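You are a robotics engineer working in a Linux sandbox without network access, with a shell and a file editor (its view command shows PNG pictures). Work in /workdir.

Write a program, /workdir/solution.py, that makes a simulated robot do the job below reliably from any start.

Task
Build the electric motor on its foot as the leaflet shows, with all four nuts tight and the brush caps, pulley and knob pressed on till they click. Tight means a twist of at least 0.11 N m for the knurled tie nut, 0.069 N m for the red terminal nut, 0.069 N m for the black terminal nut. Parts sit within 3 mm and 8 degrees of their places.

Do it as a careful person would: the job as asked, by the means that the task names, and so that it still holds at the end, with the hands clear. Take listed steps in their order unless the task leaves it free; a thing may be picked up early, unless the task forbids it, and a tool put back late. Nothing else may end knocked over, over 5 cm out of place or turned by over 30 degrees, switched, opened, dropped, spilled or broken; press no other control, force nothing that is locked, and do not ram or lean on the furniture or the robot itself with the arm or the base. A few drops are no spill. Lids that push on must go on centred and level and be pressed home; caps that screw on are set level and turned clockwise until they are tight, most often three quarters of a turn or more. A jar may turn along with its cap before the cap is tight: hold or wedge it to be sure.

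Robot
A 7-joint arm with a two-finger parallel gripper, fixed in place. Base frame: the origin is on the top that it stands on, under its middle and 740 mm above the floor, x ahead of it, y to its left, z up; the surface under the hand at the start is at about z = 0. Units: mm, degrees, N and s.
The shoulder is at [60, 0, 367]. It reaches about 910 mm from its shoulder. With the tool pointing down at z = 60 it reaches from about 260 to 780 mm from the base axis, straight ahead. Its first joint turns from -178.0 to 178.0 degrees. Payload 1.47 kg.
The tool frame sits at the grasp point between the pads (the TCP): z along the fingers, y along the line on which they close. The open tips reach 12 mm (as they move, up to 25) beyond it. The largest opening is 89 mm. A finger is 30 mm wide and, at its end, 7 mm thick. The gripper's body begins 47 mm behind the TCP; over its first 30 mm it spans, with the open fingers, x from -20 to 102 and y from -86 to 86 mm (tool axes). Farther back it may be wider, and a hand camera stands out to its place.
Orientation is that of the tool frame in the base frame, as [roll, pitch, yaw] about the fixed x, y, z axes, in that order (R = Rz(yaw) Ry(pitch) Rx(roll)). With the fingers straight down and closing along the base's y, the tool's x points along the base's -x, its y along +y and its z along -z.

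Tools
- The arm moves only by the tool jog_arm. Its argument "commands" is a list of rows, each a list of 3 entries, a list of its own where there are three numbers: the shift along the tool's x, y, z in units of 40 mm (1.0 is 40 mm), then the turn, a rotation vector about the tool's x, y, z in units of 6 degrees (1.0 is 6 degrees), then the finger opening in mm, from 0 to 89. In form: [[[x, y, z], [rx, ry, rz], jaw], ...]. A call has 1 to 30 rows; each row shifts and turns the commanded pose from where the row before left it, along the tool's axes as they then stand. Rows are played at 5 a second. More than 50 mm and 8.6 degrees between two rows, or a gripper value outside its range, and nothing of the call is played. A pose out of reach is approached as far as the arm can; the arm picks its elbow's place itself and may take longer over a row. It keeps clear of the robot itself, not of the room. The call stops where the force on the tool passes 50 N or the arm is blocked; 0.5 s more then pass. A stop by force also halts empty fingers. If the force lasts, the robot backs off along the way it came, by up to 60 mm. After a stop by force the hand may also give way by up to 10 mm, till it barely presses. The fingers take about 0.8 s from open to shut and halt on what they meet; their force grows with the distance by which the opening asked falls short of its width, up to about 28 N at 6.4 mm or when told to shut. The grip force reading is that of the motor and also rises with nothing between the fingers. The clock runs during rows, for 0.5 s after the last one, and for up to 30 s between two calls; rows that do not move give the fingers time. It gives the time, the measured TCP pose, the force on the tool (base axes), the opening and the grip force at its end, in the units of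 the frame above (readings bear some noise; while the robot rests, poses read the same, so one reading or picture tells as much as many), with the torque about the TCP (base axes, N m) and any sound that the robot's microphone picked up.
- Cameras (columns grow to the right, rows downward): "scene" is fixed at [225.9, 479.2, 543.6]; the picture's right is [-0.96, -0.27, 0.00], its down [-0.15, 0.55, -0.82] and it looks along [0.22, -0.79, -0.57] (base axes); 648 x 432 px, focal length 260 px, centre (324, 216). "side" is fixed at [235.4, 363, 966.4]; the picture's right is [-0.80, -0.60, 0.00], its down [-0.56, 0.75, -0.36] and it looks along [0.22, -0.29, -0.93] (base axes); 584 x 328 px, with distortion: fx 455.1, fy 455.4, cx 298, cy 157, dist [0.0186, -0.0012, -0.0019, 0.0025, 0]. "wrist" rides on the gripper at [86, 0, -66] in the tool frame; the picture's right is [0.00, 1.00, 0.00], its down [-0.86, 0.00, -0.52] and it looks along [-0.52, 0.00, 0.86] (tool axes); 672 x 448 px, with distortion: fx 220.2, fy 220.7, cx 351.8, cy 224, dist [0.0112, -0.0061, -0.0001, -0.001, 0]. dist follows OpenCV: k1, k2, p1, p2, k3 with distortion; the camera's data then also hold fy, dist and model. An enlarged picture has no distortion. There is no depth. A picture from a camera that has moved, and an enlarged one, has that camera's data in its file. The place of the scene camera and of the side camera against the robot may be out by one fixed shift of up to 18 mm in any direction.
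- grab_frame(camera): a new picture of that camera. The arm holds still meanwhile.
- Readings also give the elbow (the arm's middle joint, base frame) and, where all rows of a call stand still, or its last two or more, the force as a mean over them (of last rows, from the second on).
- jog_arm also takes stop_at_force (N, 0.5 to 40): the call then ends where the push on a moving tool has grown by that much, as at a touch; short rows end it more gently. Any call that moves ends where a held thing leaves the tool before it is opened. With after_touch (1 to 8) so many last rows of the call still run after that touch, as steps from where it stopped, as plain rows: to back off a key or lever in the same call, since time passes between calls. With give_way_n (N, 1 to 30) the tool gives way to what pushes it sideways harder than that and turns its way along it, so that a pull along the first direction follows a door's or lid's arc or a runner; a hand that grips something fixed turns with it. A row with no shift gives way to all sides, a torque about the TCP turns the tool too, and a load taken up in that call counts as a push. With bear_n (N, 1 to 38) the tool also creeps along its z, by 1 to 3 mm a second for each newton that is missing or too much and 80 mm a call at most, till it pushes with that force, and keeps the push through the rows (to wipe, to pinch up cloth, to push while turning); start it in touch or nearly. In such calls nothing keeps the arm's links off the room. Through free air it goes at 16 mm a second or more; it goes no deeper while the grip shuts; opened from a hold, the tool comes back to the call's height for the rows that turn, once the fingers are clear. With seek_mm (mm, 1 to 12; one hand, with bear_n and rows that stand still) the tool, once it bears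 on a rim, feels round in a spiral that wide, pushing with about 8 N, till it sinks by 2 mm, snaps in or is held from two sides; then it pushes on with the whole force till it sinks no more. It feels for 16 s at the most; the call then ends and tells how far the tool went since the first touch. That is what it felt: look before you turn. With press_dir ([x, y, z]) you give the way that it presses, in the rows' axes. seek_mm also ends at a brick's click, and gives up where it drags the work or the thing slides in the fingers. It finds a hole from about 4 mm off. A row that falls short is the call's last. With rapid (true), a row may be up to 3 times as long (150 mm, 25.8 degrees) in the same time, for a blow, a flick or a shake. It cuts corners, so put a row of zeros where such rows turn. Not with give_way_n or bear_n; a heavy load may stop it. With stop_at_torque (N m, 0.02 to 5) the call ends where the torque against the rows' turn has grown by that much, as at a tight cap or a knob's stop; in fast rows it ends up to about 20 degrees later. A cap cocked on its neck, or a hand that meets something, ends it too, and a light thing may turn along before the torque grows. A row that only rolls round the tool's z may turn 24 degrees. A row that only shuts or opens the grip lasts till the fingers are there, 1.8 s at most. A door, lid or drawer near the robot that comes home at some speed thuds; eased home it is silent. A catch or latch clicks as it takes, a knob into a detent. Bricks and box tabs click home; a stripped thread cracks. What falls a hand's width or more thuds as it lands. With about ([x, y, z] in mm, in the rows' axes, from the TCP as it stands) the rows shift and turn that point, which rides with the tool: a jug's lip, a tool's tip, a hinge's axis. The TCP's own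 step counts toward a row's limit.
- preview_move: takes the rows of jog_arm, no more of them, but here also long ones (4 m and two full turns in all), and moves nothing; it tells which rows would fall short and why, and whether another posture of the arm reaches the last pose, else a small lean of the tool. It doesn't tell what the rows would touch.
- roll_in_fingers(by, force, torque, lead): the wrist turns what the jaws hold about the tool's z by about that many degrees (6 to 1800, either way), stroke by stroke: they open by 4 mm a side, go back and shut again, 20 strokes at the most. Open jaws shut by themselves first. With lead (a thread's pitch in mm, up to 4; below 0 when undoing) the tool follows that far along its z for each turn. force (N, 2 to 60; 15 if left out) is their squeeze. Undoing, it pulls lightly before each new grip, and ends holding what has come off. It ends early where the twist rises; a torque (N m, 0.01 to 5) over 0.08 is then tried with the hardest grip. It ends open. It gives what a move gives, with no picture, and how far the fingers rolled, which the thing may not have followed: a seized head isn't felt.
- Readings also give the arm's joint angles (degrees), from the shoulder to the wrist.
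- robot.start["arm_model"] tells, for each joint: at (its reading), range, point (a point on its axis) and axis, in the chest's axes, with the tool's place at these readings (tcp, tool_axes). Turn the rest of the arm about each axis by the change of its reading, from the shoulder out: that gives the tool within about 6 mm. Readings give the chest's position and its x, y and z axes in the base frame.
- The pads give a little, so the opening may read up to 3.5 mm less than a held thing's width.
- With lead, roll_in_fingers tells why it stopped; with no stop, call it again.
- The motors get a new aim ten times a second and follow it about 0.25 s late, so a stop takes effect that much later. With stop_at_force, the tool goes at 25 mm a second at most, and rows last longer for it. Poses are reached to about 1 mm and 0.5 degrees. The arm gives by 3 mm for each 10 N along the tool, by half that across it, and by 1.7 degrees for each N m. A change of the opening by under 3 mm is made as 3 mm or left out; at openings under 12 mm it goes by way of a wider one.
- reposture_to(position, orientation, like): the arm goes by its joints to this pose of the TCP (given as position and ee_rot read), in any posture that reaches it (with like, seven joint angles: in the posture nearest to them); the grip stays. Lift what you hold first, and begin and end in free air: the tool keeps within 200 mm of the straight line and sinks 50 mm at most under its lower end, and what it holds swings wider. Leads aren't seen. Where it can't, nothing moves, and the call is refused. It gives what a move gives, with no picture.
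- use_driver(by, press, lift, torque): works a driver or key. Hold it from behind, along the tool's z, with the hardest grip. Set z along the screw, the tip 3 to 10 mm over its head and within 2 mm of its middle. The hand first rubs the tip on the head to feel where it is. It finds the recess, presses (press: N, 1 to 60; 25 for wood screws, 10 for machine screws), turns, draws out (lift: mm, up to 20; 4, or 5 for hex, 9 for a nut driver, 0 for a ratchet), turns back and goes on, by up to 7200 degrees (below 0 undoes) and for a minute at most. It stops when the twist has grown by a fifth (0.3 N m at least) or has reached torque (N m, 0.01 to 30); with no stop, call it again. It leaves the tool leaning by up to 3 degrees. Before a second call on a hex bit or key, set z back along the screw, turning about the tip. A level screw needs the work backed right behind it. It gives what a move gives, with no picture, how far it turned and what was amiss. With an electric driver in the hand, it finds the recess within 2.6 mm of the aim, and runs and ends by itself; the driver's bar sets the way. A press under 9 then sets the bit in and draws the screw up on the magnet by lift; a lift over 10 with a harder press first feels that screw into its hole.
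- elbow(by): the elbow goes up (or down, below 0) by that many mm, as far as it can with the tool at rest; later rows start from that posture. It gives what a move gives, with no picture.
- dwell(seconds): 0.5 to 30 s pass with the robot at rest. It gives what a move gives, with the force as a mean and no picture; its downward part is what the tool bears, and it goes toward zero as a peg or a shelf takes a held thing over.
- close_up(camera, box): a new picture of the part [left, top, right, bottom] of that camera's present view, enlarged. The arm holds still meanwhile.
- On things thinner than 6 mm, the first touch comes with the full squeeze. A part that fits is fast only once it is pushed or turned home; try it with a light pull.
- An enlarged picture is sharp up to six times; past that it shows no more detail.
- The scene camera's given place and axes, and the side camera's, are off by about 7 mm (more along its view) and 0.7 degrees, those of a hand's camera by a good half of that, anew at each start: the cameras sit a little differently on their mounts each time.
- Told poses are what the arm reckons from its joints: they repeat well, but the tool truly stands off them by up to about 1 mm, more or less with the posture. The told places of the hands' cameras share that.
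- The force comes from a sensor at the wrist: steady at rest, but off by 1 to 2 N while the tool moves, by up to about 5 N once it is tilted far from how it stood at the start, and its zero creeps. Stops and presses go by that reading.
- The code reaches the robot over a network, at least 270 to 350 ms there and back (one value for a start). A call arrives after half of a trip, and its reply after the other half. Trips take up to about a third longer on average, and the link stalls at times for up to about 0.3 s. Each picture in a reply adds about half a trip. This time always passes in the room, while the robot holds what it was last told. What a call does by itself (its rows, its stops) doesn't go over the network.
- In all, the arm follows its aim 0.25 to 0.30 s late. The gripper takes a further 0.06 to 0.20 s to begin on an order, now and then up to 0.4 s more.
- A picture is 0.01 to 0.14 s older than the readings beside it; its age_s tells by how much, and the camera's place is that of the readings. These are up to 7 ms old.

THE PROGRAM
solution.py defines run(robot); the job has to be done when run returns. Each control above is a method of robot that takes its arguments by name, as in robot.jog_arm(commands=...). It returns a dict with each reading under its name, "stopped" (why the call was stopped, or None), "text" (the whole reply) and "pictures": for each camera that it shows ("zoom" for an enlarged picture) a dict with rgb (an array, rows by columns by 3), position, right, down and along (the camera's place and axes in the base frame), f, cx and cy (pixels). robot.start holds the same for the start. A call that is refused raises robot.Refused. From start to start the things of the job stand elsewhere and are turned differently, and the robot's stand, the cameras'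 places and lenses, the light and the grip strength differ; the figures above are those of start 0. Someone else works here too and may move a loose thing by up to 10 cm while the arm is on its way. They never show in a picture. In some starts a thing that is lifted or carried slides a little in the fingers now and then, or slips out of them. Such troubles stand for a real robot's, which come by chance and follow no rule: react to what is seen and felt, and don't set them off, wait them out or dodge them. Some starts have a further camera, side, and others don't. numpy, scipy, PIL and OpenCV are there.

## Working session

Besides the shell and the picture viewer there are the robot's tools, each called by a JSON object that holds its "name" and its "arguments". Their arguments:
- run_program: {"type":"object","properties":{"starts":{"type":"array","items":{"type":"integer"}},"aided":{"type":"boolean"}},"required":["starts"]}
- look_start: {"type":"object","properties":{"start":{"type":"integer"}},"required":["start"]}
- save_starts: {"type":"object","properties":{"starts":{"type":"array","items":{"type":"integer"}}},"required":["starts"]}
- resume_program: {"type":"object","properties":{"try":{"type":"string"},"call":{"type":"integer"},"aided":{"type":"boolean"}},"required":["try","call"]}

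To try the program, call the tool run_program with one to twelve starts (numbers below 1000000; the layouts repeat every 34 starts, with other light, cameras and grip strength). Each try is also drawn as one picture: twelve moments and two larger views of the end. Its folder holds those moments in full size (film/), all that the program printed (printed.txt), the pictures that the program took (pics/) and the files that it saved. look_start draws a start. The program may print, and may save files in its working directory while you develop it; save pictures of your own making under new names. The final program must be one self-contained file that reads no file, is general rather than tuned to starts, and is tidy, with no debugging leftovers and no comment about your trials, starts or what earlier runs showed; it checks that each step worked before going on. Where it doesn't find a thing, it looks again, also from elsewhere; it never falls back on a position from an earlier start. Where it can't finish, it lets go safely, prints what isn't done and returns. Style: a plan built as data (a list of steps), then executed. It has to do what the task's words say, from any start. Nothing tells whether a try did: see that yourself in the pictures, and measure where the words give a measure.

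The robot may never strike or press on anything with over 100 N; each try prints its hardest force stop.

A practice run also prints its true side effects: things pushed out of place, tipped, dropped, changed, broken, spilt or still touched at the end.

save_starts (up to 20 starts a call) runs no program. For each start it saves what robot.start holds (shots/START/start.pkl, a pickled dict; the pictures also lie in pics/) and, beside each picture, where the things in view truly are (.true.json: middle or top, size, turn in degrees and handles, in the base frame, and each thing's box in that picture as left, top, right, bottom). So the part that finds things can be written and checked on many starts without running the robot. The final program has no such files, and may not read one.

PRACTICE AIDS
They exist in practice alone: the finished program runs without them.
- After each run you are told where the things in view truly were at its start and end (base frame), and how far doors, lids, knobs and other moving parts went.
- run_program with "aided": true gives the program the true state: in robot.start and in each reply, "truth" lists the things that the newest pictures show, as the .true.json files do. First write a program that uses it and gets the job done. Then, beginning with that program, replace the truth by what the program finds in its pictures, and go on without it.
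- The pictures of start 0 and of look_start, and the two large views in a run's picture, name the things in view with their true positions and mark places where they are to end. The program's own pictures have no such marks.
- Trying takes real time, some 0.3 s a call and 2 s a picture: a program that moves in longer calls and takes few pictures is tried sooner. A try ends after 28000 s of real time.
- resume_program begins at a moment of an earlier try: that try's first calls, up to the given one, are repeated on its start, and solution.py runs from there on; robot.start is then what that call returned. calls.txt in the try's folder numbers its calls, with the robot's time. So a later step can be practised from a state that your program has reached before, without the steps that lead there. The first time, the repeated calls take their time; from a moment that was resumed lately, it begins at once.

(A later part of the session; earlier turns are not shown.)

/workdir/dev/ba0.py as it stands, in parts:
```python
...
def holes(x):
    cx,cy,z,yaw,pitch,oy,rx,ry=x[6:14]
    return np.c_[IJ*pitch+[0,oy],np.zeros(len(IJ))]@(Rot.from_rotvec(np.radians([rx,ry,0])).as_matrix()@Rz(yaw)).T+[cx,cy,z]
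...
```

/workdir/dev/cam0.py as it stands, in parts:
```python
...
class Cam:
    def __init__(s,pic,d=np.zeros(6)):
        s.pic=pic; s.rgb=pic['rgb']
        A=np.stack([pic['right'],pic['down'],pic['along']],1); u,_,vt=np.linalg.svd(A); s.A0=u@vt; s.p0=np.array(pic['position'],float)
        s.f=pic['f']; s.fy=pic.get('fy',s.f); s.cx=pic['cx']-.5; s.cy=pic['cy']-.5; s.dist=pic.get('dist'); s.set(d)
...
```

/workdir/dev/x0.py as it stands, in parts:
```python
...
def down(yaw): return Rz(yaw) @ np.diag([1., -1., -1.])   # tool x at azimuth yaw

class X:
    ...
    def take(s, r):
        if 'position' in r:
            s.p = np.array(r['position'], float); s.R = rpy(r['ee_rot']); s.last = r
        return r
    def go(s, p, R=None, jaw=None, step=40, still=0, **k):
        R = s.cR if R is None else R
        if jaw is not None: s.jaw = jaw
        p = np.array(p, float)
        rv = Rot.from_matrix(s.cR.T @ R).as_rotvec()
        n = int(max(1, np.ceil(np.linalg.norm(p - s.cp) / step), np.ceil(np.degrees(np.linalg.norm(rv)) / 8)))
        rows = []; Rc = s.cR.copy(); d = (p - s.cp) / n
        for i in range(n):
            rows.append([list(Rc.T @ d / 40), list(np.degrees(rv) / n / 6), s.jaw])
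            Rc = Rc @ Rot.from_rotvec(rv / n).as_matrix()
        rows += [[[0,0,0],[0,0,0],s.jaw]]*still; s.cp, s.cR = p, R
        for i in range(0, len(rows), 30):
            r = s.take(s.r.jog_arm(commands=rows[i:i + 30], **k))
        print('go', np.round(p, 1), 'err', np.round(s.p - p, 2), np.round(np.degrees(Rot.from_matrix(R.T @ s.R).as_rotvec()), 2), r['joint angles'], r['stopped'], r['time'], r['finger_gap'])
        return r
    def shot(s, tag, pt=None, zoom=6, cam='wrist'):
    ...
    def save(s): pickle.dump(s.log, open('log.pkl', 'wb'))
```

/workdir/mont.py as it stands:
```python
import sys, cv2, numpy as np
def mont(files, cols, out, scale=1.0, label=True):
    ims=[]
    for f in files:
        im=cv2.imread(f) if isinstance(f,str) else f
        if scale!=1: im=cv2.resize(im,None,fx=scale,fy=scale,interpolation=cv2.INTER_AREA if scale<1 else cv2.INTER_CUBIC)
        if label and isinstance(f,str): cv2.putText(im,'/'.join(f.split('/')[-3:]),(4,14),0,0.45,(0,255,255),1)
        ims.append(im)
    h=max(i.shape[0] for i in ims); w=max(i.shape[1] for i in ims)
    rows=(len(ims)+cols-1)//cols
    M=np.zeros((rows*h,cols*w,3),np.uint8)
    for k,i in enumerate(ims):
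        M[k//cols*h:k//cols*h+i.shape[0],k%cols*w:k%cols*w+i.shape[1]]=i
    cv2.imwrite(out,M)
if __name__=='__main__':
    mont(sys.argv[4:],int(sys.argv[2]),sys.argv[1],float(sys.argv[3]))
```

```bash
cd /workdir; mkdir -p src; cat > src/10_geometry.py <<'E'
# ---------------------------------------------------------------- geometry

UP = np.array([0.0, 0.0, 1.0])


def vec(*parts):
    return np.hstack(parts).astype(float)


def unit(v):
    return v / np.maximum(np.linalg.norm(v, axis=-1, keepdims=True), 1e-12)


def wrap(angle, period=360.0):
    return (angle + period / 2) % period - period / 2


def bearing(v):
    return float(np.degrees(np.arctan2(v[1], v[0])))


def turn(degrees):
    """The rotation matrix of a rotation vector given in degrees."""
    return cv2.Rodrigues(np.radians(np.asarray(degrees, float)))[0]


def turn_of(matrix):
    return np.degrees(Rotation.from_matrix(matrix).as_rotvec())


def spin(yaw):
    return turn([0, 0, yaw])


def pointing_down(yaw):
    """Tool axes with the fingers straight down and the camera's side at this bearing."""
    return spin(yaw) @ np.diag([1.0, -1.0, -1.0])


class Pose:
    """A place and three axes; calling it carries points out of its frame."""

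    def __init__(self, p=(0, 0, 0), R=None):
        self.p = np.array(p, float)
        self.R = np.eye(3) if R is None else np.array(R, float)

    def __call__(self, points):
        return np.asarray(points, float) @ self.R.T + self.p

    def __mul__(self, other):
        return Pose(self(other.p), self.R @ other.R)

    def inside(self, points):
        return (np.asarray(points, float) - self.p) @ self.R

    def inverse(self):
        return Pose(-self.p @ self.R, self.R.T)

    def shifted(self, shift):
        return Pose(self.p + shift, self.R)

    def raised(self, height):
        return self.shifted(height * UP)

    def at_height(self, z):
        return Pose(vec(self.p[:2], z), self.R)

    def towards(self, other, share):
        return Pose(self.p + share * (other.p - self.p), self.R @ turn(share * turn_of(self.R.T @ other.R)))

    def apart(self, other):
        return np.linalg.norm(other.p - self.p), np.linalg.norm(turn_of(self.R.T @ other.R))

    @property
    def yaw(self):
        return bearing(self.R[:, 0])

    @property
    def lean(self):
        return float(np.degrees(np.arccos(np.clip(self.R[2, 2], -1, 1))))


def flat(x, y, z=0.0, yaw=0.0):
    return Pose([x, y, z], spin(yaw))


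def ring(radius, count):
    angle = (np.arange(count) + 0.5) * 2 * np.pi / count
    return radius * np.stack([np.cos(angle), np.sin(angle)], 1)


def lattice(*axes):
    return np.stack(np.meshgrid(*axes, indexing='ij'), -1)


def with_z(xy, z):
    xy = np.asarray(xy, float)
    return np.concatenate([xy, np.broadcast_to(np.asarray(z, float), xy.shape[:-1])[..., None]], -1)


class Solid:
    """An upright prism, round (a radius) or a polygon (anticlockwise), with round holes (x, y, radius).

    marks tells which of its edges a picture shows well: t top rim, b bottom rim, s sides, h holes.
    """

    def __init__(self, outline, low, high, at=(0, 0), holes=(), marks='tbsh', paint=None):
        self.round = np.isscalar(outline)
        self.radius = float(outline) if self.round else None
        self.at = np.array(at, float)
        self.corners = self.at + (ring(outline, 24) if self.round else np.array(outline, float))
        self.low, self.high, self.holes, self.marks, self.paint = low, high, holes, marks, paint

    def beyond(self, xy):
        """How far these points lie outside the outline (below 0 inside)."""
        if self.round:
            return np.linalg.norm(xy - self.at, axis=-1) - self.radius
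        side = np.roll(self.corners, -1, 0) - self.corners
        rel = xy[..., None, :] - self.corners
        along = np.clip((rel * side).sum(-1) / (side * side).sum(-1), 0, 1)
        distance = np.linalg.norm(rel - along[..., None] * side, axis=-1).min(-1)
        straddles = (rel[..., 1] >= 0) != (rel[..., 1] >= side[:, 1])
        left = (rel[..., 0] * side[:, 1] - rel[..., 1] * side[:, 0]) * np.sign(side[:, 1]) < 0
        return np.where((straddles & left).sum(-1) % 2 == 1, -distance, distance)

    def distance(self, points):
        out = self.beyond(points[..., :2])
        over = np.maximum(points[..., 2] - self.high, self.low - points[..., 2])
        return np.hypot(np.maximum(out, 0), np.maximum(over, 0)) + np.minimum(np.maximum(out, over), 0)

    def hides(self, points, eye, slack=-0.15):
        """Whether the solid, grown by slack, stands between these points and the eye."""
        ray = eye - points
        rise = np.where(np.abs(ray[:, 2]) < 1e-6, 1e-6, ray[:, 2])
        ends = (np.array([[self.low - slack], [self.high + slack]]) - points[:, 2]) / rise
        first, last = np.clip(ends.min(0), 0, 1), np.clip(ends.max(0), 0, 1)
        across = ray[:, :2]
        if self.round:
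            near = ((self.at - points[:, :2]) * across).sum(1) / ((across * across).sum(1) + 1e-9)
            share = np.clip(near, first, last)[:, None]
        else:
            share = first[:, None] + (last - first)[:, None] * np.linspace(0, 1, 9)
        probe = points[:, None, :2] + share[..., None] * across[:, None]
        return (last > first) & (self.beyond(probe).min(1) < slack)

    def rim(self, step):
        """Points along the outline and the way that it runs there."""
        if self.round:
            return circle_rim(self.at, self.radius, step)
        points, ways = [], []
        for a, b in zip(self.corners, np.roll(self.corners, -1, 0)):
            count = max(1, int(np.linalg.norm(b - a) / step))
            points.append(a + (b - a) * ((np.arange(count) + 0.5) / count)[:, None])
            ways.append(np.tile(unit(b - a), (count, 1)))
        return np.vstack(points), np.vstack(ways)

    def edges(self, eye, step):
        """Lists of (points, directions) on the edges that face the eye."""
        found = []
        xy, way = self.rim(step)
        facing = ((eye[:2] - xy) * way[:, ::-1] * [1, -1]).sum(1) > 0
        for mark, z, open_side in (('t', self.high, eye[2] > self.high), ('b', self.low, eye[2] < self.low)):
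            if mark in self.marks:
                keep = facing | open_side
                found.append((with_z(xy[keep], z), with_z(way[keep], 0)))
        if 'h' in self.marks and not self.low <= eye[2] <= self.high:
            for x, y, radius in self.holes:
                xy, way = circle_rim(np.array([x, y]), radius, step * 0.6)
                found.append((with_z(xy, self.high if eye[2] > self.high else self.low), with_z(way, 0)))
        reach = np.linalg.norm(eye[:2] - self.at)
        if 's' in self.marks and self.round and reach > 2 * self.radius:
            to_eye, sine = unit(eye[:2] - self.at), self.radius / reach
            count = max(1, int((self.high - self.low) * reach / np.linalg.norm(eye - vec(self.at, 0)) / step))
            z = self.low + (self.high - self.low) * (np.arange(count) + 0.5) / count
            for side in (-1, 1):
                out = sine * to_eye + side * np.sqrt(1 - sine ** 2) * to_eye[::-1] * [-1, 1]
                found.append((with_z(np.tile(self.at + self.radius * out, (count, 1)), z), np.tile(UP, (count, 1))))
        return found


def circle_rim(centre, radius, step):
    out = ring(1.0, max(10, int(2 * np.pi * radius / step)))
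    return centre + radius * out, out[:, ::-1] * [-1, 1]


def slab(length, width, corner=0.0):
    x, y = length / 2, width / 2
    if not corner:
        return [(x, -y), (x, y), (-x, y), (-x, -y)]
    return mirrored([(x - corner, -y), (x, corner - y), (x, y - corner), (x - corner, y)])


def mirrored(half):
    return list(half) + [(-x, y) for x, y in reversed(half)]


def hidden(points, eye, screens, slack=-0.15):
    """Which points the (pose, solids) pairs hide from the eye."""
    out = np.zeros(len(points), bool)
    for pose, solids in screens:
        local, local_eye = pose.inside(points), pose.inside(eye)
        for solid in solids:
            out |= solid.hides(local, local_eye, slack)
    return out
E
cat > src/30_view.py <<'E'
# ---------------------------------------------------------------- pictures

class View:
    """A picture with its camera. The mount corrects the camera's told place."""

    def __init__(self, picture, mount=None, screens=()):
        self.rgb = np.ascontiguousarray(picture['rgb'])
        u, _, vt = np.linalg.svd(np.stack([picture['right'], picture['down'], picture['along']], 1))
        self.told = Pose(picture['position'], u @ vt)
        self.camera = self.told * (mount or Pose())
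        self.focal = np.array([picture['f'], picture.get('fy', picture['f'])], float)
        self.centre = np.array([picture['cx'], picture['cy']], float) - 0.5
        self.dist = picture.get('dist')
        self.size = np.array(self.rgb.shape[1::-1])
        self.screens = list(screens)
        self.tones = {}

    @property
    def eye(self):
        return self.camera.p

    def project(self, points, camera=None):
        local = (camera or self.camera).inside(points)
        xy = local[..., :2] / np.maximum(local[..., 2:], 1e-3)
        if self.dist is not None:
            k1, k2, p1, p2, k3 = self.dist
            x, y = xy[..., 0], xy[..., 1]
            r = np.minimum(x * x + y * y, 4.0)
            xy = xy * (1 + r * (k1 + r * (k2 + r * k3)))[..., None] + (r < 4.0)[..., None] * np.stack(
                [2 * p1 * x * y + p2 * (r + 2 * x * x), p1 * (r + 2 * y * y) + 2 * p2 * x * y], -1)
        return np.clip(xy * self.focal + self.centre, -1e4, 1e4)

    def on_level(self, pixels, z):
        """Where the rays of these pixels meet the level z."""
        xy = (np.asarray(pixels, float) - self.centre) / self.focal
        ray = with_z(xy, 1) @ self.camera.R.T
        return self.eye + ray * ((z - self.eye[2]) / ray[..., 2])[..., None]

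    def holds(self, pixels, margin=2):
        return ((pixels >= margin) & (pixels <= self.size - 1 - margin)).all(-1)

    def scale(self, point):
        """Pixels to the millimetre at this point."""
        return self.focal[0] / max(self.camera.inside(point)[2], 1.0)

    def tone(self, blur):
        """The picture, smoothed, on a scale on which light and shade keep a contrast's size."""
        if blur not in self.tones:
            self.tones[blur] = np.log(cv2.GaussianBlur(self.rgb.astype(np.float32), (0, 0), blur) + 24)
        return self.tones[blur]

    def sample(self, pixels, image=None):
        image = self.rgb if image is None else image
        grid = pixels.reshape(-1, pixels.shape[-2], 2).astype(np.float32)
        rows = [cv2.remap(image, grid[i:i + 30000], None, cv2.INTER_LINEAR, borderMode=cv2.BORDER_REPLICATE)
                for i in range(0, len(grid), 30000)]
        return np.concatenate(rows).reshape(pixels.shape[:-1] + image.shape[2:])

    def edges(self, solids, pose, step, screens=()):
        """Points (in the thing's frame) on its edges in plain sight, and the edges' normals in the picture."""
        eye = pose.inside(self.eye)
        found = [edge for solid in solids for edge in solid.edges(eye, step)]
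        points, ways = np.vstack([edge[0] for edge in found]), np.vstack([edge[1] for edge in found])
        pixels = self.project(pose(points))
        keep = self.holds(pixels, 4) & ~hidden(points, eye, [(Pose(), solids)])
        keep &= ~hidden(pose(points), self.eye, self.screens + list(screens), 0.4)
        along = unit(self.project(pose(points + 0.1 * ways)) - pixels)
        return points[keep], along[keep, ::-1] * [-1, 1]

    def contrast(self, pixels, normals, offsets, blur):
        """The colour step across each edge at these offsets along its normal, smoothed along the edge."""
        along = normals[:, ::-1] * [1, -1]
        line = pixels[:, None] + normals[:, None] * offsets[None, :, None]
        image, step = self.tone(blur), 0
        for slide in (-1.2 * blur, 1.2 * blur):
            centre = line + slide * along[:, None]
            step = step + (self.sample(centre + blur * normals[:, None], image)
                           - self.sample(centre - blur * normals[:, None], image))
        return np.linalg.norm(step, axis=-1) / 2

    def find_edges(self, pixels, normals, reach):
        """For each expected edge, the offset in pixels of the likeliest true one, and its contrast."""
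        blur = 1.0 if reach < 9 else 2.0
        offsets = np.arange(-np.ceil(reach) - 1, np.ceil(reach) + 1.1, 0.5 * blur)
        step = self.contrast(pixels, normals, offsets, blur)
        before, here, after = step[:, :-2], step[:, 1:-1], step[:, 2:]
        merit = ((here >= before) & (here > after)) * np.sqrt(here) * np.exp(-0.7 * (offsets[1:-1] / reach) ** 2)
        rows, best = np.arange(len(pixels)), merit.argmax(1)
        before, here, after = before[rows, best], here[rows, best], after[rows, best]
        between = 0.5 * (before - after) / np.minimum(before + after - 2 * here, -1e-6)
        return offsets[best + 1] + np.clip(between, -1, 1) * 0.5 * blur, here * (merit.max(1) > 0)


Fit = namedtuple('Fit', 'pose support seen')
FAINT = 0.035


def nudged(pose, change, axes):
    return Pose(pose.p + axes @ change[:3], turn(axes @ change[3:]) @ pose.R)


def fit_edges(views, solids, pose, freedom, reaches=(2.0, 1.2, 0.7, 0.45), axes=np.eye(3), screens=()):
    """Moves a thing till its edges lie on the pictures' edges.

    freedom gives, for shifts along and turns about the axes, how far each may plausibly go (0: fixed).
    The support is the share of its edges that the pictures bear out.
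    """
    freedom = np.array(freedom, float)
    free = np.flatnonzero(freedom)
    change, support, seen = np.zeros(6), 0.0, 0
    step = max(0.8, sum(np.ptp(solid.corners, axis=0).max() for solid in solids) / 110)
    for reach in reaches:
        now, rows, gaps, strengths = nudged(pose, change, axes), [], [], []
        for view in views:
            points, normals = view.edges(solids, now, step, screens)
            if len(points):
                pixels, scale = view.project(now(points)), view.scale(now.p)
                offsets, strength = view.find_edges(pixels, normals, max(reach * scale, 1.5))
                slopes = [((view.project(nudged(pose, change + 0.01 * np.eye(6)[i], axes)(points)) - pixels)
                           * normals).sum(1) / 0.01 for i in free]
                width = max(reach * scale / 3, 0.6)
                rows.append(np.stack(slopes, 1) / width)
                gaps.append(offsets / width)
                strengths.append(strength)
        seen = sum(map(len, gaps))
        if seen < 12:
            return Fit(now, 0.0, seen)
        rows, gaps, strength = np.vstack(rows), np.hstack(gaps), np.hstack(strengths)
        trust, move = np.clip(strength / (3 * FAINT), 0, 1) ** 2, np.zeros(len(free))
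        for _ in range(8):
            weight = 0.25 * trust / (1 + (gaps - rows @ move) ** 2) ** 1.5
            move = np.linalg.solve(rows.T @ (rows * weight[:, None]) + np.diag(freedom[free] ** -2.0),
                                   rows.T @ (weight * gaps) - change[free] / freedom[free] ** 2)
        change[free] += move
        support = float(np.mean((np.abs(gaps - rows @ move) < 1.6) * np.clip(strength / FAINT - 0.7, 0, 1)))
    return Fit(nudged(pose, change, axes), support, seen)
E
cat > src/00_head.py <<'E'
"""Builds the electric motor on its foot, step by step as the leaflet shows."""

from collections import namedtuple

import cv2
import numpy as np
from scipy import ndimage
from scipy.optimize import least_squares
from scipy.spatial.transform import Rotation
E
cat > dev/lib.py <<'E'
import glob, pickle, sys, os
sys.path.insert(0,'/workdir')
for _f in sorted(glob.glob('/workdir/src/[0-8]*.py')): exec(compile(open(_f).read(),_f,'exec'))
from mont import mont
def overlay(view, items, up=1, color=(0,255,0), crop=None):
    im=cv2.resize(view.rgb,None,fx=up,fy=up,interpolation=cv2.INTER_CUBIC)[:,:,::-1].copy()
    for it in items:
        pose,solids=it[:2]
        pts,n=view.edges(solids,pose,1.0 if up*view.scale(pose.p)>4 else 2.0)
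        for u in (view.project(pose(pts))+.5)*up-.5: cv2.circle(im,tuple(np.round(u*8).astype(int)),5,it[2] if len(it)>2 else color,-1,cv2.LINE_AA,3)
    if crop is not None:
        u=((view.project(crop[0])+.5)*up).astype(int); h=crop[1]; im=cv2.copyMakeBorder(im,h,h,h,h,0)[max(0,u[1]):max(0,u[1])+2*h,max(0,u[0]):max(0,u[0])+2*h]
    return im
def ortho(view,pose,half,res,step=5):
    gx=np.arange(-half[0],half[0]+1e-6,res); gy=np.arange(half[1],-half[1]-1e-6,-res); X,Y=np.meshgrid(gx,gy)
    im=view.sample(view.project(pose(np.stack([X,Y,0*X],-1))))[:,:,::-1].copy()
    if step:
      for x in np.arange(-(half[0]//step)*step,half[0],step):
        u=int(round((x+half[0])/res)); im[::4,u]=(0,255,255) if x else (0,0,255); cv2.putText(im,'%d'%x,(u+1,10),0,.35,(255,255,0),1)
      for y in np.arange(-(half[1]//step)*step,half[1],step):
        v=min(int(round((half[1]-y)/res)),im.shape[0]-1); im[v,::4]=(0,255,255) if y else (0,0,255); cv2.putText(im,'%d'%y,(1,v-1),0,.35,(255,255,0),1)
    return im
def shape_fit(views, make, x0, reaches=(1.5,1,.6,.4,.3), sig=None, step=.6):
    """make(x)->(pose,solids). numeric fit of any parameters by distance to re-sampled edges"""
    x=np.array(x0,float); x0=x.copy()
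    for reach in reaches:
        pose,solids=make(x); obs=[]
        for v in views:
            pts,n=v.edges(solids,pose,step)
            if not len(pts): continue
            px=v.project(pose(pts)); sc=v.scale(pose.p); off,st=v.find_edges(px,n,max(1.5,reach*sc)); 
            J=[]
            for i in range(len(x)):
                y=x.copy(); y[i]+=.002; p2,s2=make(y); eye=p2.inside(v.eye)
                q=np.vstack([e[0] for s in s2 for e in s.edges(eye,step)])
                from scipy.spatial import cKDTree
                d,k=cKDTree(q).query(pts); j=((v.project(p2(q[k]))-px)*n).sum(1)/.002; j[d>.02]=0; J.append(j)
            obs.append((np.stack(J,1)/sc,off/sc,st))
        J=np.vstack([o[0] for o in obs]); r=np.hstack([o[1] for o in obs]); st=np.hstack([o[2] for o in obs]); m=np.zeros(len(x)); t=np.clip(st/.1,0,1)**2
        for _ in range(10):
            w=t/(1+((r-J@m)/(reach/3))**2)**1.5; m=np.linalg.solve(J.T@(J*w[:,None])+.05*np.eye(len(x)),J.T@(w*r))
        x+=m
    return x, np.median(np.abs(r-J@m))
np.set_printoptions(precision=2,suppress=True,linewidth=160)
E
cat > dev/m1.py <<'E'
from lib import *
L=pickle.load(open('runs/007_start0/log.pkl','rb')); x=np.load('dev/x_007.npy'); mount=Pose(x[:3],turn(x[3:6]))
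V=lambda *t:[View(l['pic'],mount) for l in L if l['tag'] in t]
foot=flat(x[6],x[7],0,x[9])
F=V('foot')
im=[ortho(F[k],foot.at_height(13.5),(85,72),.22,10) for k in (0,3)]
mont(im,2,'v/a.png')
E
python3 dev/m1.py
```

```text
(no output)
```

View /workdir/v/a.png

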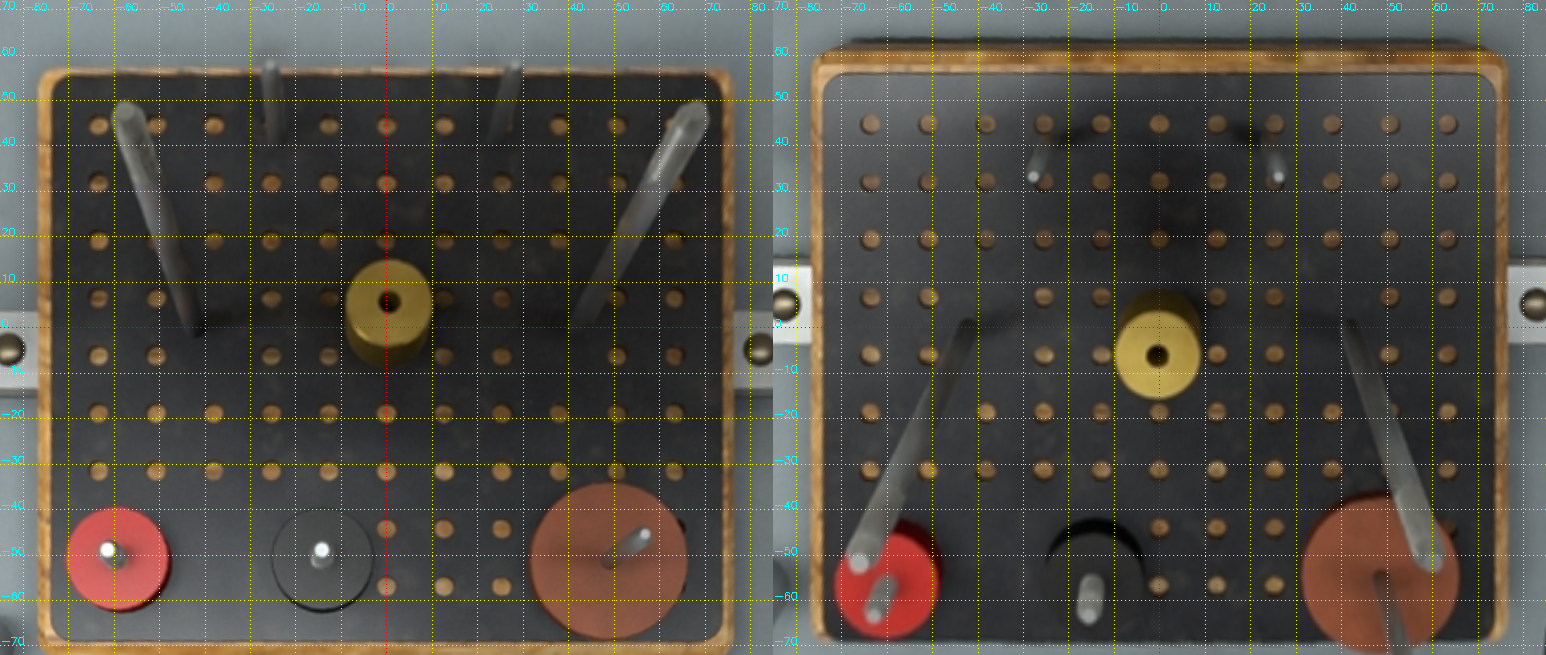

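```bash
cd /workdir; cat > dev/m2.py <<'E'
from lib import *
L=pickle.load(open('runs/007_start0/log.pkl','rb')); x=np.load('dev/x_007.npy'); mount=Pose(x[:3],turn(x[3:6]))
V=lambda *t:[View(l['pic'],mount) for l in L if l['tag'] in t]
foot=flat(x[6],x[7],0,x[9])
F=V('foot','footz0','footz1','footz2','footz3','footz4')
def disc(n,x0,low,hole=None):
    def mk(p): return foot,[Solid(p[2],low,p[3],at=p[:2],marks='th',holes=[(p[0],p[1],p[4])] if hole else [])]
    p,e=shape_fit(F,mk,list(x0)+([hole] if hole else []),(2,1.5,1,.6,.4,.3)); print(n,p,round(e,3)); return mk(p)
it=[disc('bearing',(0,0,9.3,24),13,2.3),disc('red',(-59,-52,11,18),13),disc('black',(-14,-52,11,18),13),disc('switch',(48,-52,17,16),13)]
def rod(n,x0,low,top):
    def mk(p): return foot,[Solid(p[2],low,top,at=p[:2],marks='s')]
    p,e=shape_fit(F,mk,x0,(1,.6,.4,.3)); print(n,p,round(e,3)); return p
for n,x0,low,top in (('rodL',(-42,0,2.5),20,60),('rodR',(42,0,2.5),20,60),('pinL',(-24,42,2),15,25),('pinR',(24,42,2),15,25),('redp',(-59,-52,2.5),19,25),('blackp',(-14,-52,2.5),19,25),('sw',(48,-52,2),18,32)):
    p=rod(n,x0,low,top)
    # side view strips: image along the vertical axis
    strips=[]
    for v in F:
        a=foot(vec(p[:2],top))
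        if not v.holds(v.project(a),30) or v.scale(a)<4.5: continue
        d=unit((v.eye-a)*[1,1,0]); s=np.array([-d[1],d[0],0]); 
        if (v.eye-a)[2]/np.linalg.norm((v.eye-a)[:2])>1.8: continue
        X,Z=np.meshgrid(np.arange(-6,6,.1),np.arange(top+22,top-14,-.1)); im=v.sample(v.project(foot(vec(p[:2],0))+X[...,None]*s+Z[...,None]*UP))[:,:,::-1].copy()
        for z in range((top-10)//5*5,top+22,5): r=int((top+22-z)*10); im[r,::3]=(0,255,255); cv2.putText(im,str(z),(0,r-1),0,.35,(255,255,0),1)
        cv2.putText(im,n,(30,12),0,.4,(0,0,255),1); strips.append(im)
    globals().setdefault('S',[]).extend(strips[:4])
mont(S,14,'v/a.png')
E
python3 dev/m2.py
```

```text
bearing [-0.1   0.    9.03 23.33  2.13] 0.147
red [-58.17 -52.    11.07  18.61] 0.132
black [-14.3  -52.31  10.98  18.19] 0.15
switch [ 47.95 -52.    16.97  16.48] 0.09
rodL [-42.13   0.02   2.45] 0.12
rodR [42.03  0.    2.48] 0.122
pinL [-23.95  41.05   2.01] 0.146
pinR [23.91 41.01  1.95] 0.115
redp [-58.2  -51.89   2.55] 0.103
blackp [-14.09 -52.02   2.54] 0.075
sw [ 48.02 -52.09   1.95] 0.138
```

View /workdir/v/a.png

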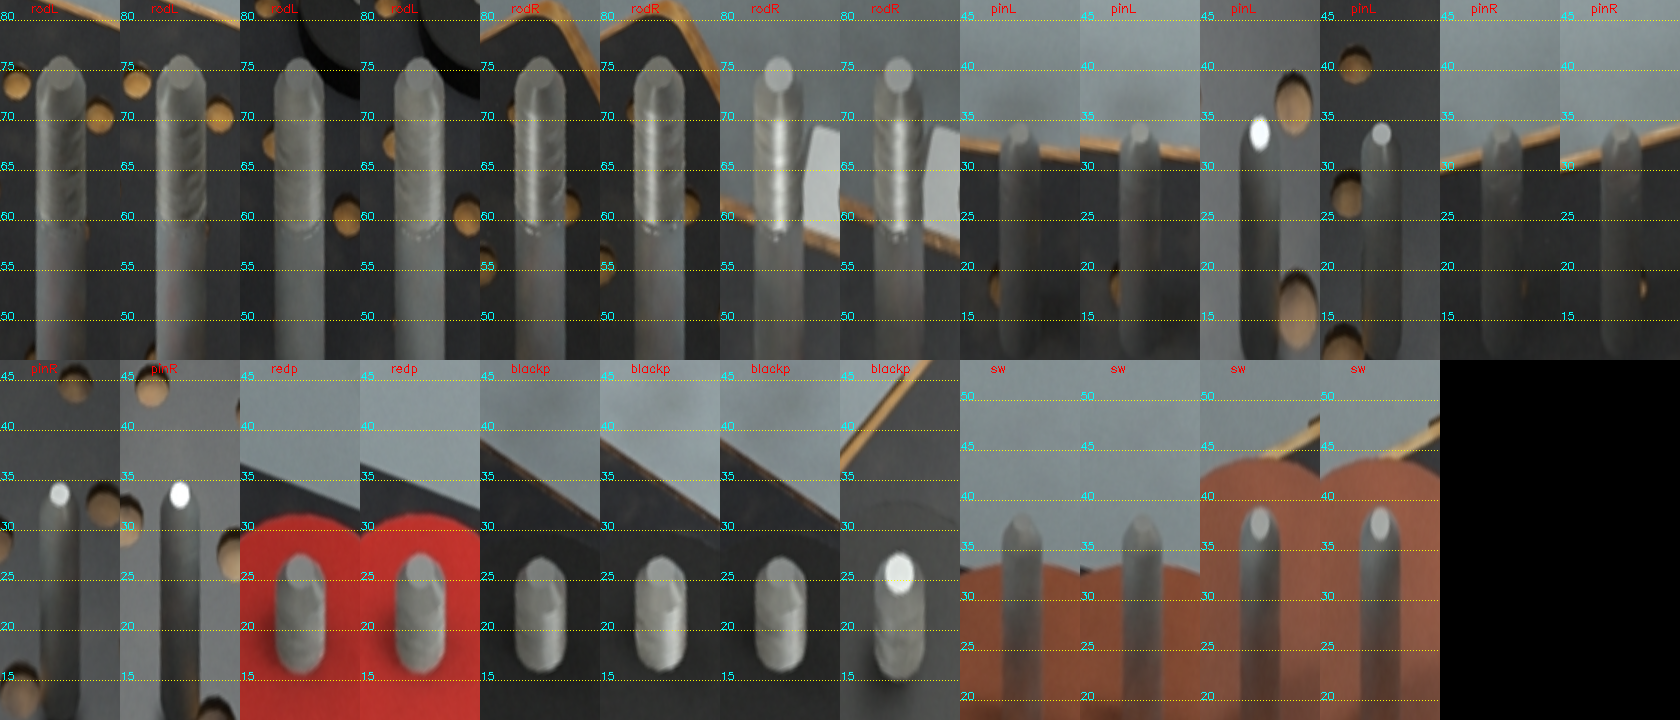

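```bash
cd /workdir; cat > dev/m3.py <<'E'
from lib import *
L=pickle.load(open('runs/007_start0/log.pkl','rb')); x=np.load('dev/x_007.npy'); mount=Pose(x[:3],turn(x[3:6]))
V=lambda *t:[View(l['pic'],mount) for l in L if l['tag'] in t]
ims=[ortho(V('core')[0],flat(627,214,18,-136),(60,48),.15),ortho(V('plate')[0],flat(425,-96,12,-143),(60,32),.15),ortho(V('coil')[0],flat(453,221,43,-155),(40,25),.1),ortho(V('brush')[0],flat(700,132.5,12,-153),(45,25),.12)]
mont(ims,2,'v/a.png')
E
python3 dev/m3.py
```

```text
(no output)
```

View /workdir/v/a.png

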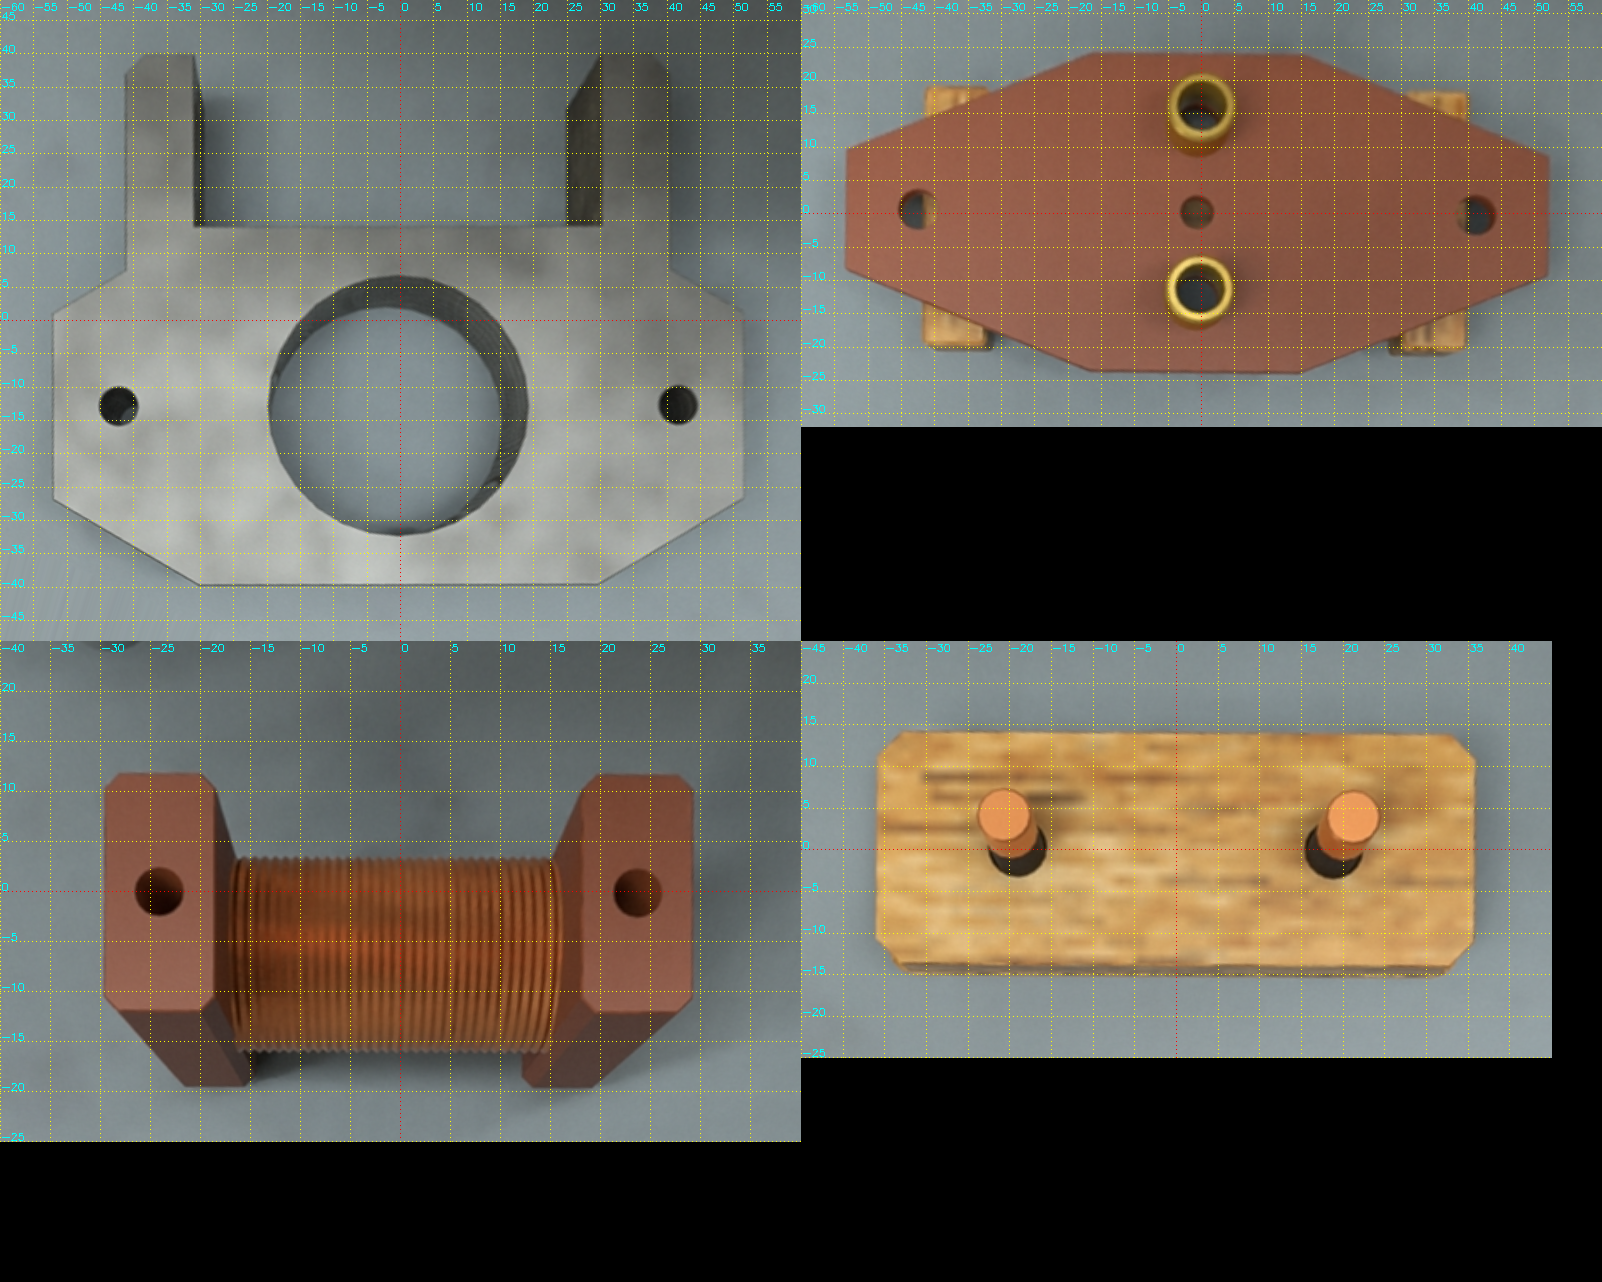

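```bash
cd /workdir; cat > dev/m4.py <<'E'
from lib import *
L=pickle.load(open('runs/007_start0/log.pkl','rb')); x=np.load('dev/x_007.npy'); mount=Pose(x[:3],turn(x[3:6]))
V=lambda *t:[View(l['pic'],mount) for l in L if l['tag'] in t]
ims=[]
def f(n,xy,x0,mk,show=1,half=110):
    vs=V(n); m=lambda p:(flat(p[0],p[1]),mk(p[2:]))
    p,e=shape_fit(vs,m,list(xy)+list(x0)); print(n,p,round(e,3))
    if show: ims.append(overlay(vs[1],[m(p)],2,crop=(vec(p[:2],43 if n=='arm' else 7),190)))
f('steel',(511,187),(7,12,3),lambda p:[Solid(p[0],0,p[1],holes=[(0,0,p[2])])],0)
f('brass',(315,92),(7,16,3),lambda p:[Solid(p[0],0,p[1],holes=[(0,0,p[2])])],0)
f('tie',(515,-57),(9.8,10,2.8),lambda p:[Solid(p[0],0,p[1],holes=[(0,0,p[2])])])
f('red',(336,53),(9.5,12,2.8),lambda p:[Solid(p[0],0,p[1],holes=[(0,0,p[2])])])
f('cap',(370,-12),(7,16.5),lambda p:[Solid(p[0],0,p[1])])
f('knob',(388,243),(8,11.5,6.5,13),lambda p:[Solid(p[0],0,p[1]),Solid(p[2],p[1],p[3],marks='t')])
f('wheel',(635,82),(15.7,2.5,6.5,12,2.5),lambda p:[Solid(p[0],0,p[1],marks='t'),Solid(p[2],p[1],p[3],holes=[(0,0,p[4])])])
f('pulley',(356,206),(13,10,5.5,13,2.5,7.5),lambda p:[Solid(p[0],0,p[4]),Solid(p[0],p[5],p[1]),Solid(p[2],p[1],p[3])])
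f('arm',(602,372),(17,42,39,2,86,18,12,30),lambda p:[Solid(p[0],p[2],p[1]),Solid(p[3],p[1],p[4]-2,marks='s'),Solid(1,p[4]-2,p[4],marks='t'),Solid(p[5],p[6],p[7])])
mont(ims,4,'v/a.png')
vs=V('plate'); m=lambda p:(flat(p[0],p[1],9,p[2]),[Solid(mirrored([(16,-24),(53,-9),(53,9),(16,24)]),0,p[3],holes=[(-42,0,p[4]),(42,0,p[4]),(0,0,p[5])])]+[Solid(p[6],p[3],p[7],at=(0,s*p[8]),holes=[(0,s*p[8],p[9])]) for s in (-1,1)])
print(shape_fit(vs,m,(425,-96,-143,3,3,2.5,5,11,13,3.6)))
vs=V('core'); m=lambda p:(flat(p[0],p[1],0,p[2]),[Solid(mirrored([(30,-27),(52,-14),(52,14),(41,20.5),(41,50),(38,53),(30.5,53),(30.5,27)]),0,p[3],holes=[(-42,0,p[4]),(42,0,p[4]),(0,0,p[5])])])
c=flat(627,214,0,-136)([0,-13,0]); print(shape_fit(vs,m,(c[0],c[1],-136,18,3,19.5)))
vs=V('brush'); m=lambda p:(flat(p[0],p[1],0,p[2]),[Solid(slab(72,28,3),0,p[3])]+[Solid(p[4],12,p[5],at=(s*19,0),marks='ts') for s in (-1,1)])
print(shape_fit(vs,m,(700,132.5,-153,12,3,28)))
E
python3 dev/m4.py
```

```text
steel [511.42 187.19   6.61  11.26   3.02] 0.072
brass [314.83  91.52   6.89  15.19   3.03] 0.11
tie [514.79 -57.3    9.55   9.6    2.77] 0.13
red [336.4   53.23   9.23  11.87   2.88] 0.169
cap [370.31 -11.98   7.08  16.12] 0.066
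knob [388.08 242.43   8.01  11.1    6.53  12.7 ] 0.062
wheel [635.15  81.65  15.4    2.06   6.72  11.9    2.42] 0.128
pulley [356.02 205.85  12.98   8.86   6.01  12.27   3.1    8.83] 0.067
arm [601.73 371.75  16.92  39.1   38.46   2.08  85.31  17.93  11.69  28.39] 0.198
(array([ 425.49,  -95.96, -143.52,    2.26,    2.88,    2.39,    4.69,   10.63,   13.03,    3.23]), np.float64(0.1134601320008638))
(array([ 617.99,  223.37, -135.91,   17.43,    2.66,   19.5 ]), np.float64(0.12456572552300244))
(array([ 700.12,  132.37, -153.28,   11.52,    2.93,   27.67]), np.float64(0.1111230781491345))
```

View /workdir/v/a.png

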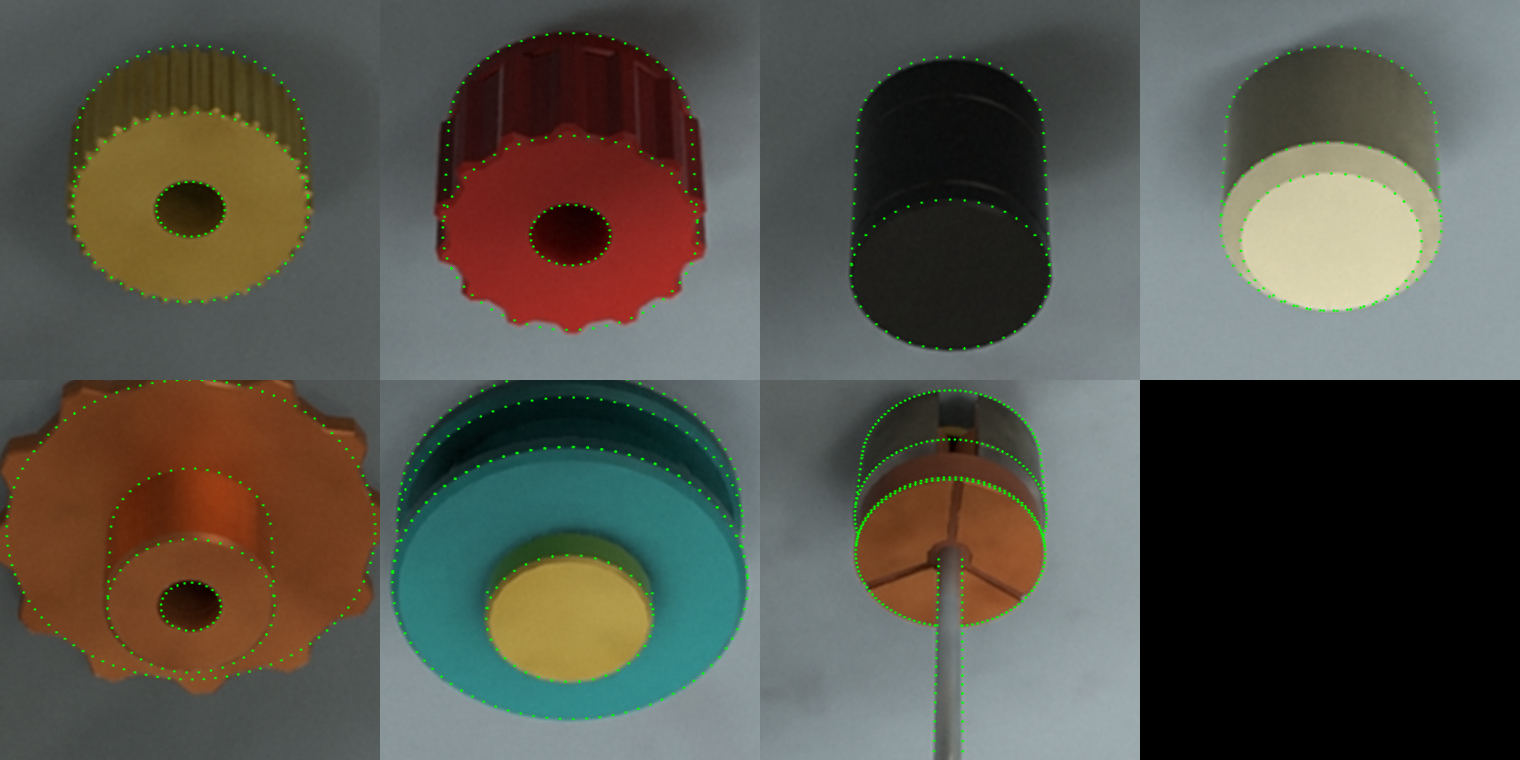

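```bash
cd /workdir
cat dev/x0.py > solution.py; cat >> solution.py <<'E'
def zoom(robot,x,cam,pt,z,tag):
    p=robot.start['pictures'][cam]; c=np.stack([p['right'],p['down'],p['along']])@(np.array(pt)-p['position']); u=p['cx']+p['f']*c[0]/c[2]; v=p['cy']+p['f']*c[1]/c[2]
    H,W=p['rgb'].shape[:2]; w,h=W/z/2,H/z/2; u=min(max(u,w),W-w); v=min(max(v,h),H-h)
    r=robot.close_up(camera=cam,box=[u-w,v-h,u+w,v+h]); x.log.append(dict(tag=tag,pic=r['pictures']['zoom'],p=x.p.copy(),R=x.R.copy(),gap=x.last['finger_gap']))
def run(robot):
    x=X(robot)
    x.go([440,0,300],down(180))
    r=robot.reposture_to(position=[480,0,350],orientation=[180,0,0],like=[0,0,0,70,0,70,0]); x.take(r); x.cp=np.array([480,0,350.]); x.cR=down(0)
    cam=np.array(robot.start['pictures']['scene']['position']); P=np.array([330,-20,430.]); d=P+[0,0,70]-cam; az=np.degrees(np.arctan2(d[1],d[0]))
    for yaw,jaw,z in ((az,89,2),(az,20,2),(az,20,5),(az+90,20,1.5),(az+90,20,5)):
        x.go(P,down(yaw),jaw=jaw,still=5); zoom(robot,x,'scene',P+[0,0,70 if z<3 else 15],z,'hand')
    zoom(robot,x,'scene',[602,372,43],6,'arm')
    zoom(robot,x,'scene',[0,0,50],2,'base'); zoom(robot,x,'side',[0,0,50],2,'base')
    for p,yaw in (([400,-200,200],-20),([330,250,120],30),([400,0,250],0),([560,150,330],-150),([450,-20,330],150)):
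        x.go(p,down(yaw),jaw=89,still=2); x.shot('base')
    x.go([602+60,372-40,130],down(-30),still=2); x.go([602+70,372-40,60],down(-30),still=2); x.shot('arm',[602,372,43],2.5)
    x.go([602+70,372-40,160],down(-30),still=2)
    x.save()
E
```

```text
(no output)
```

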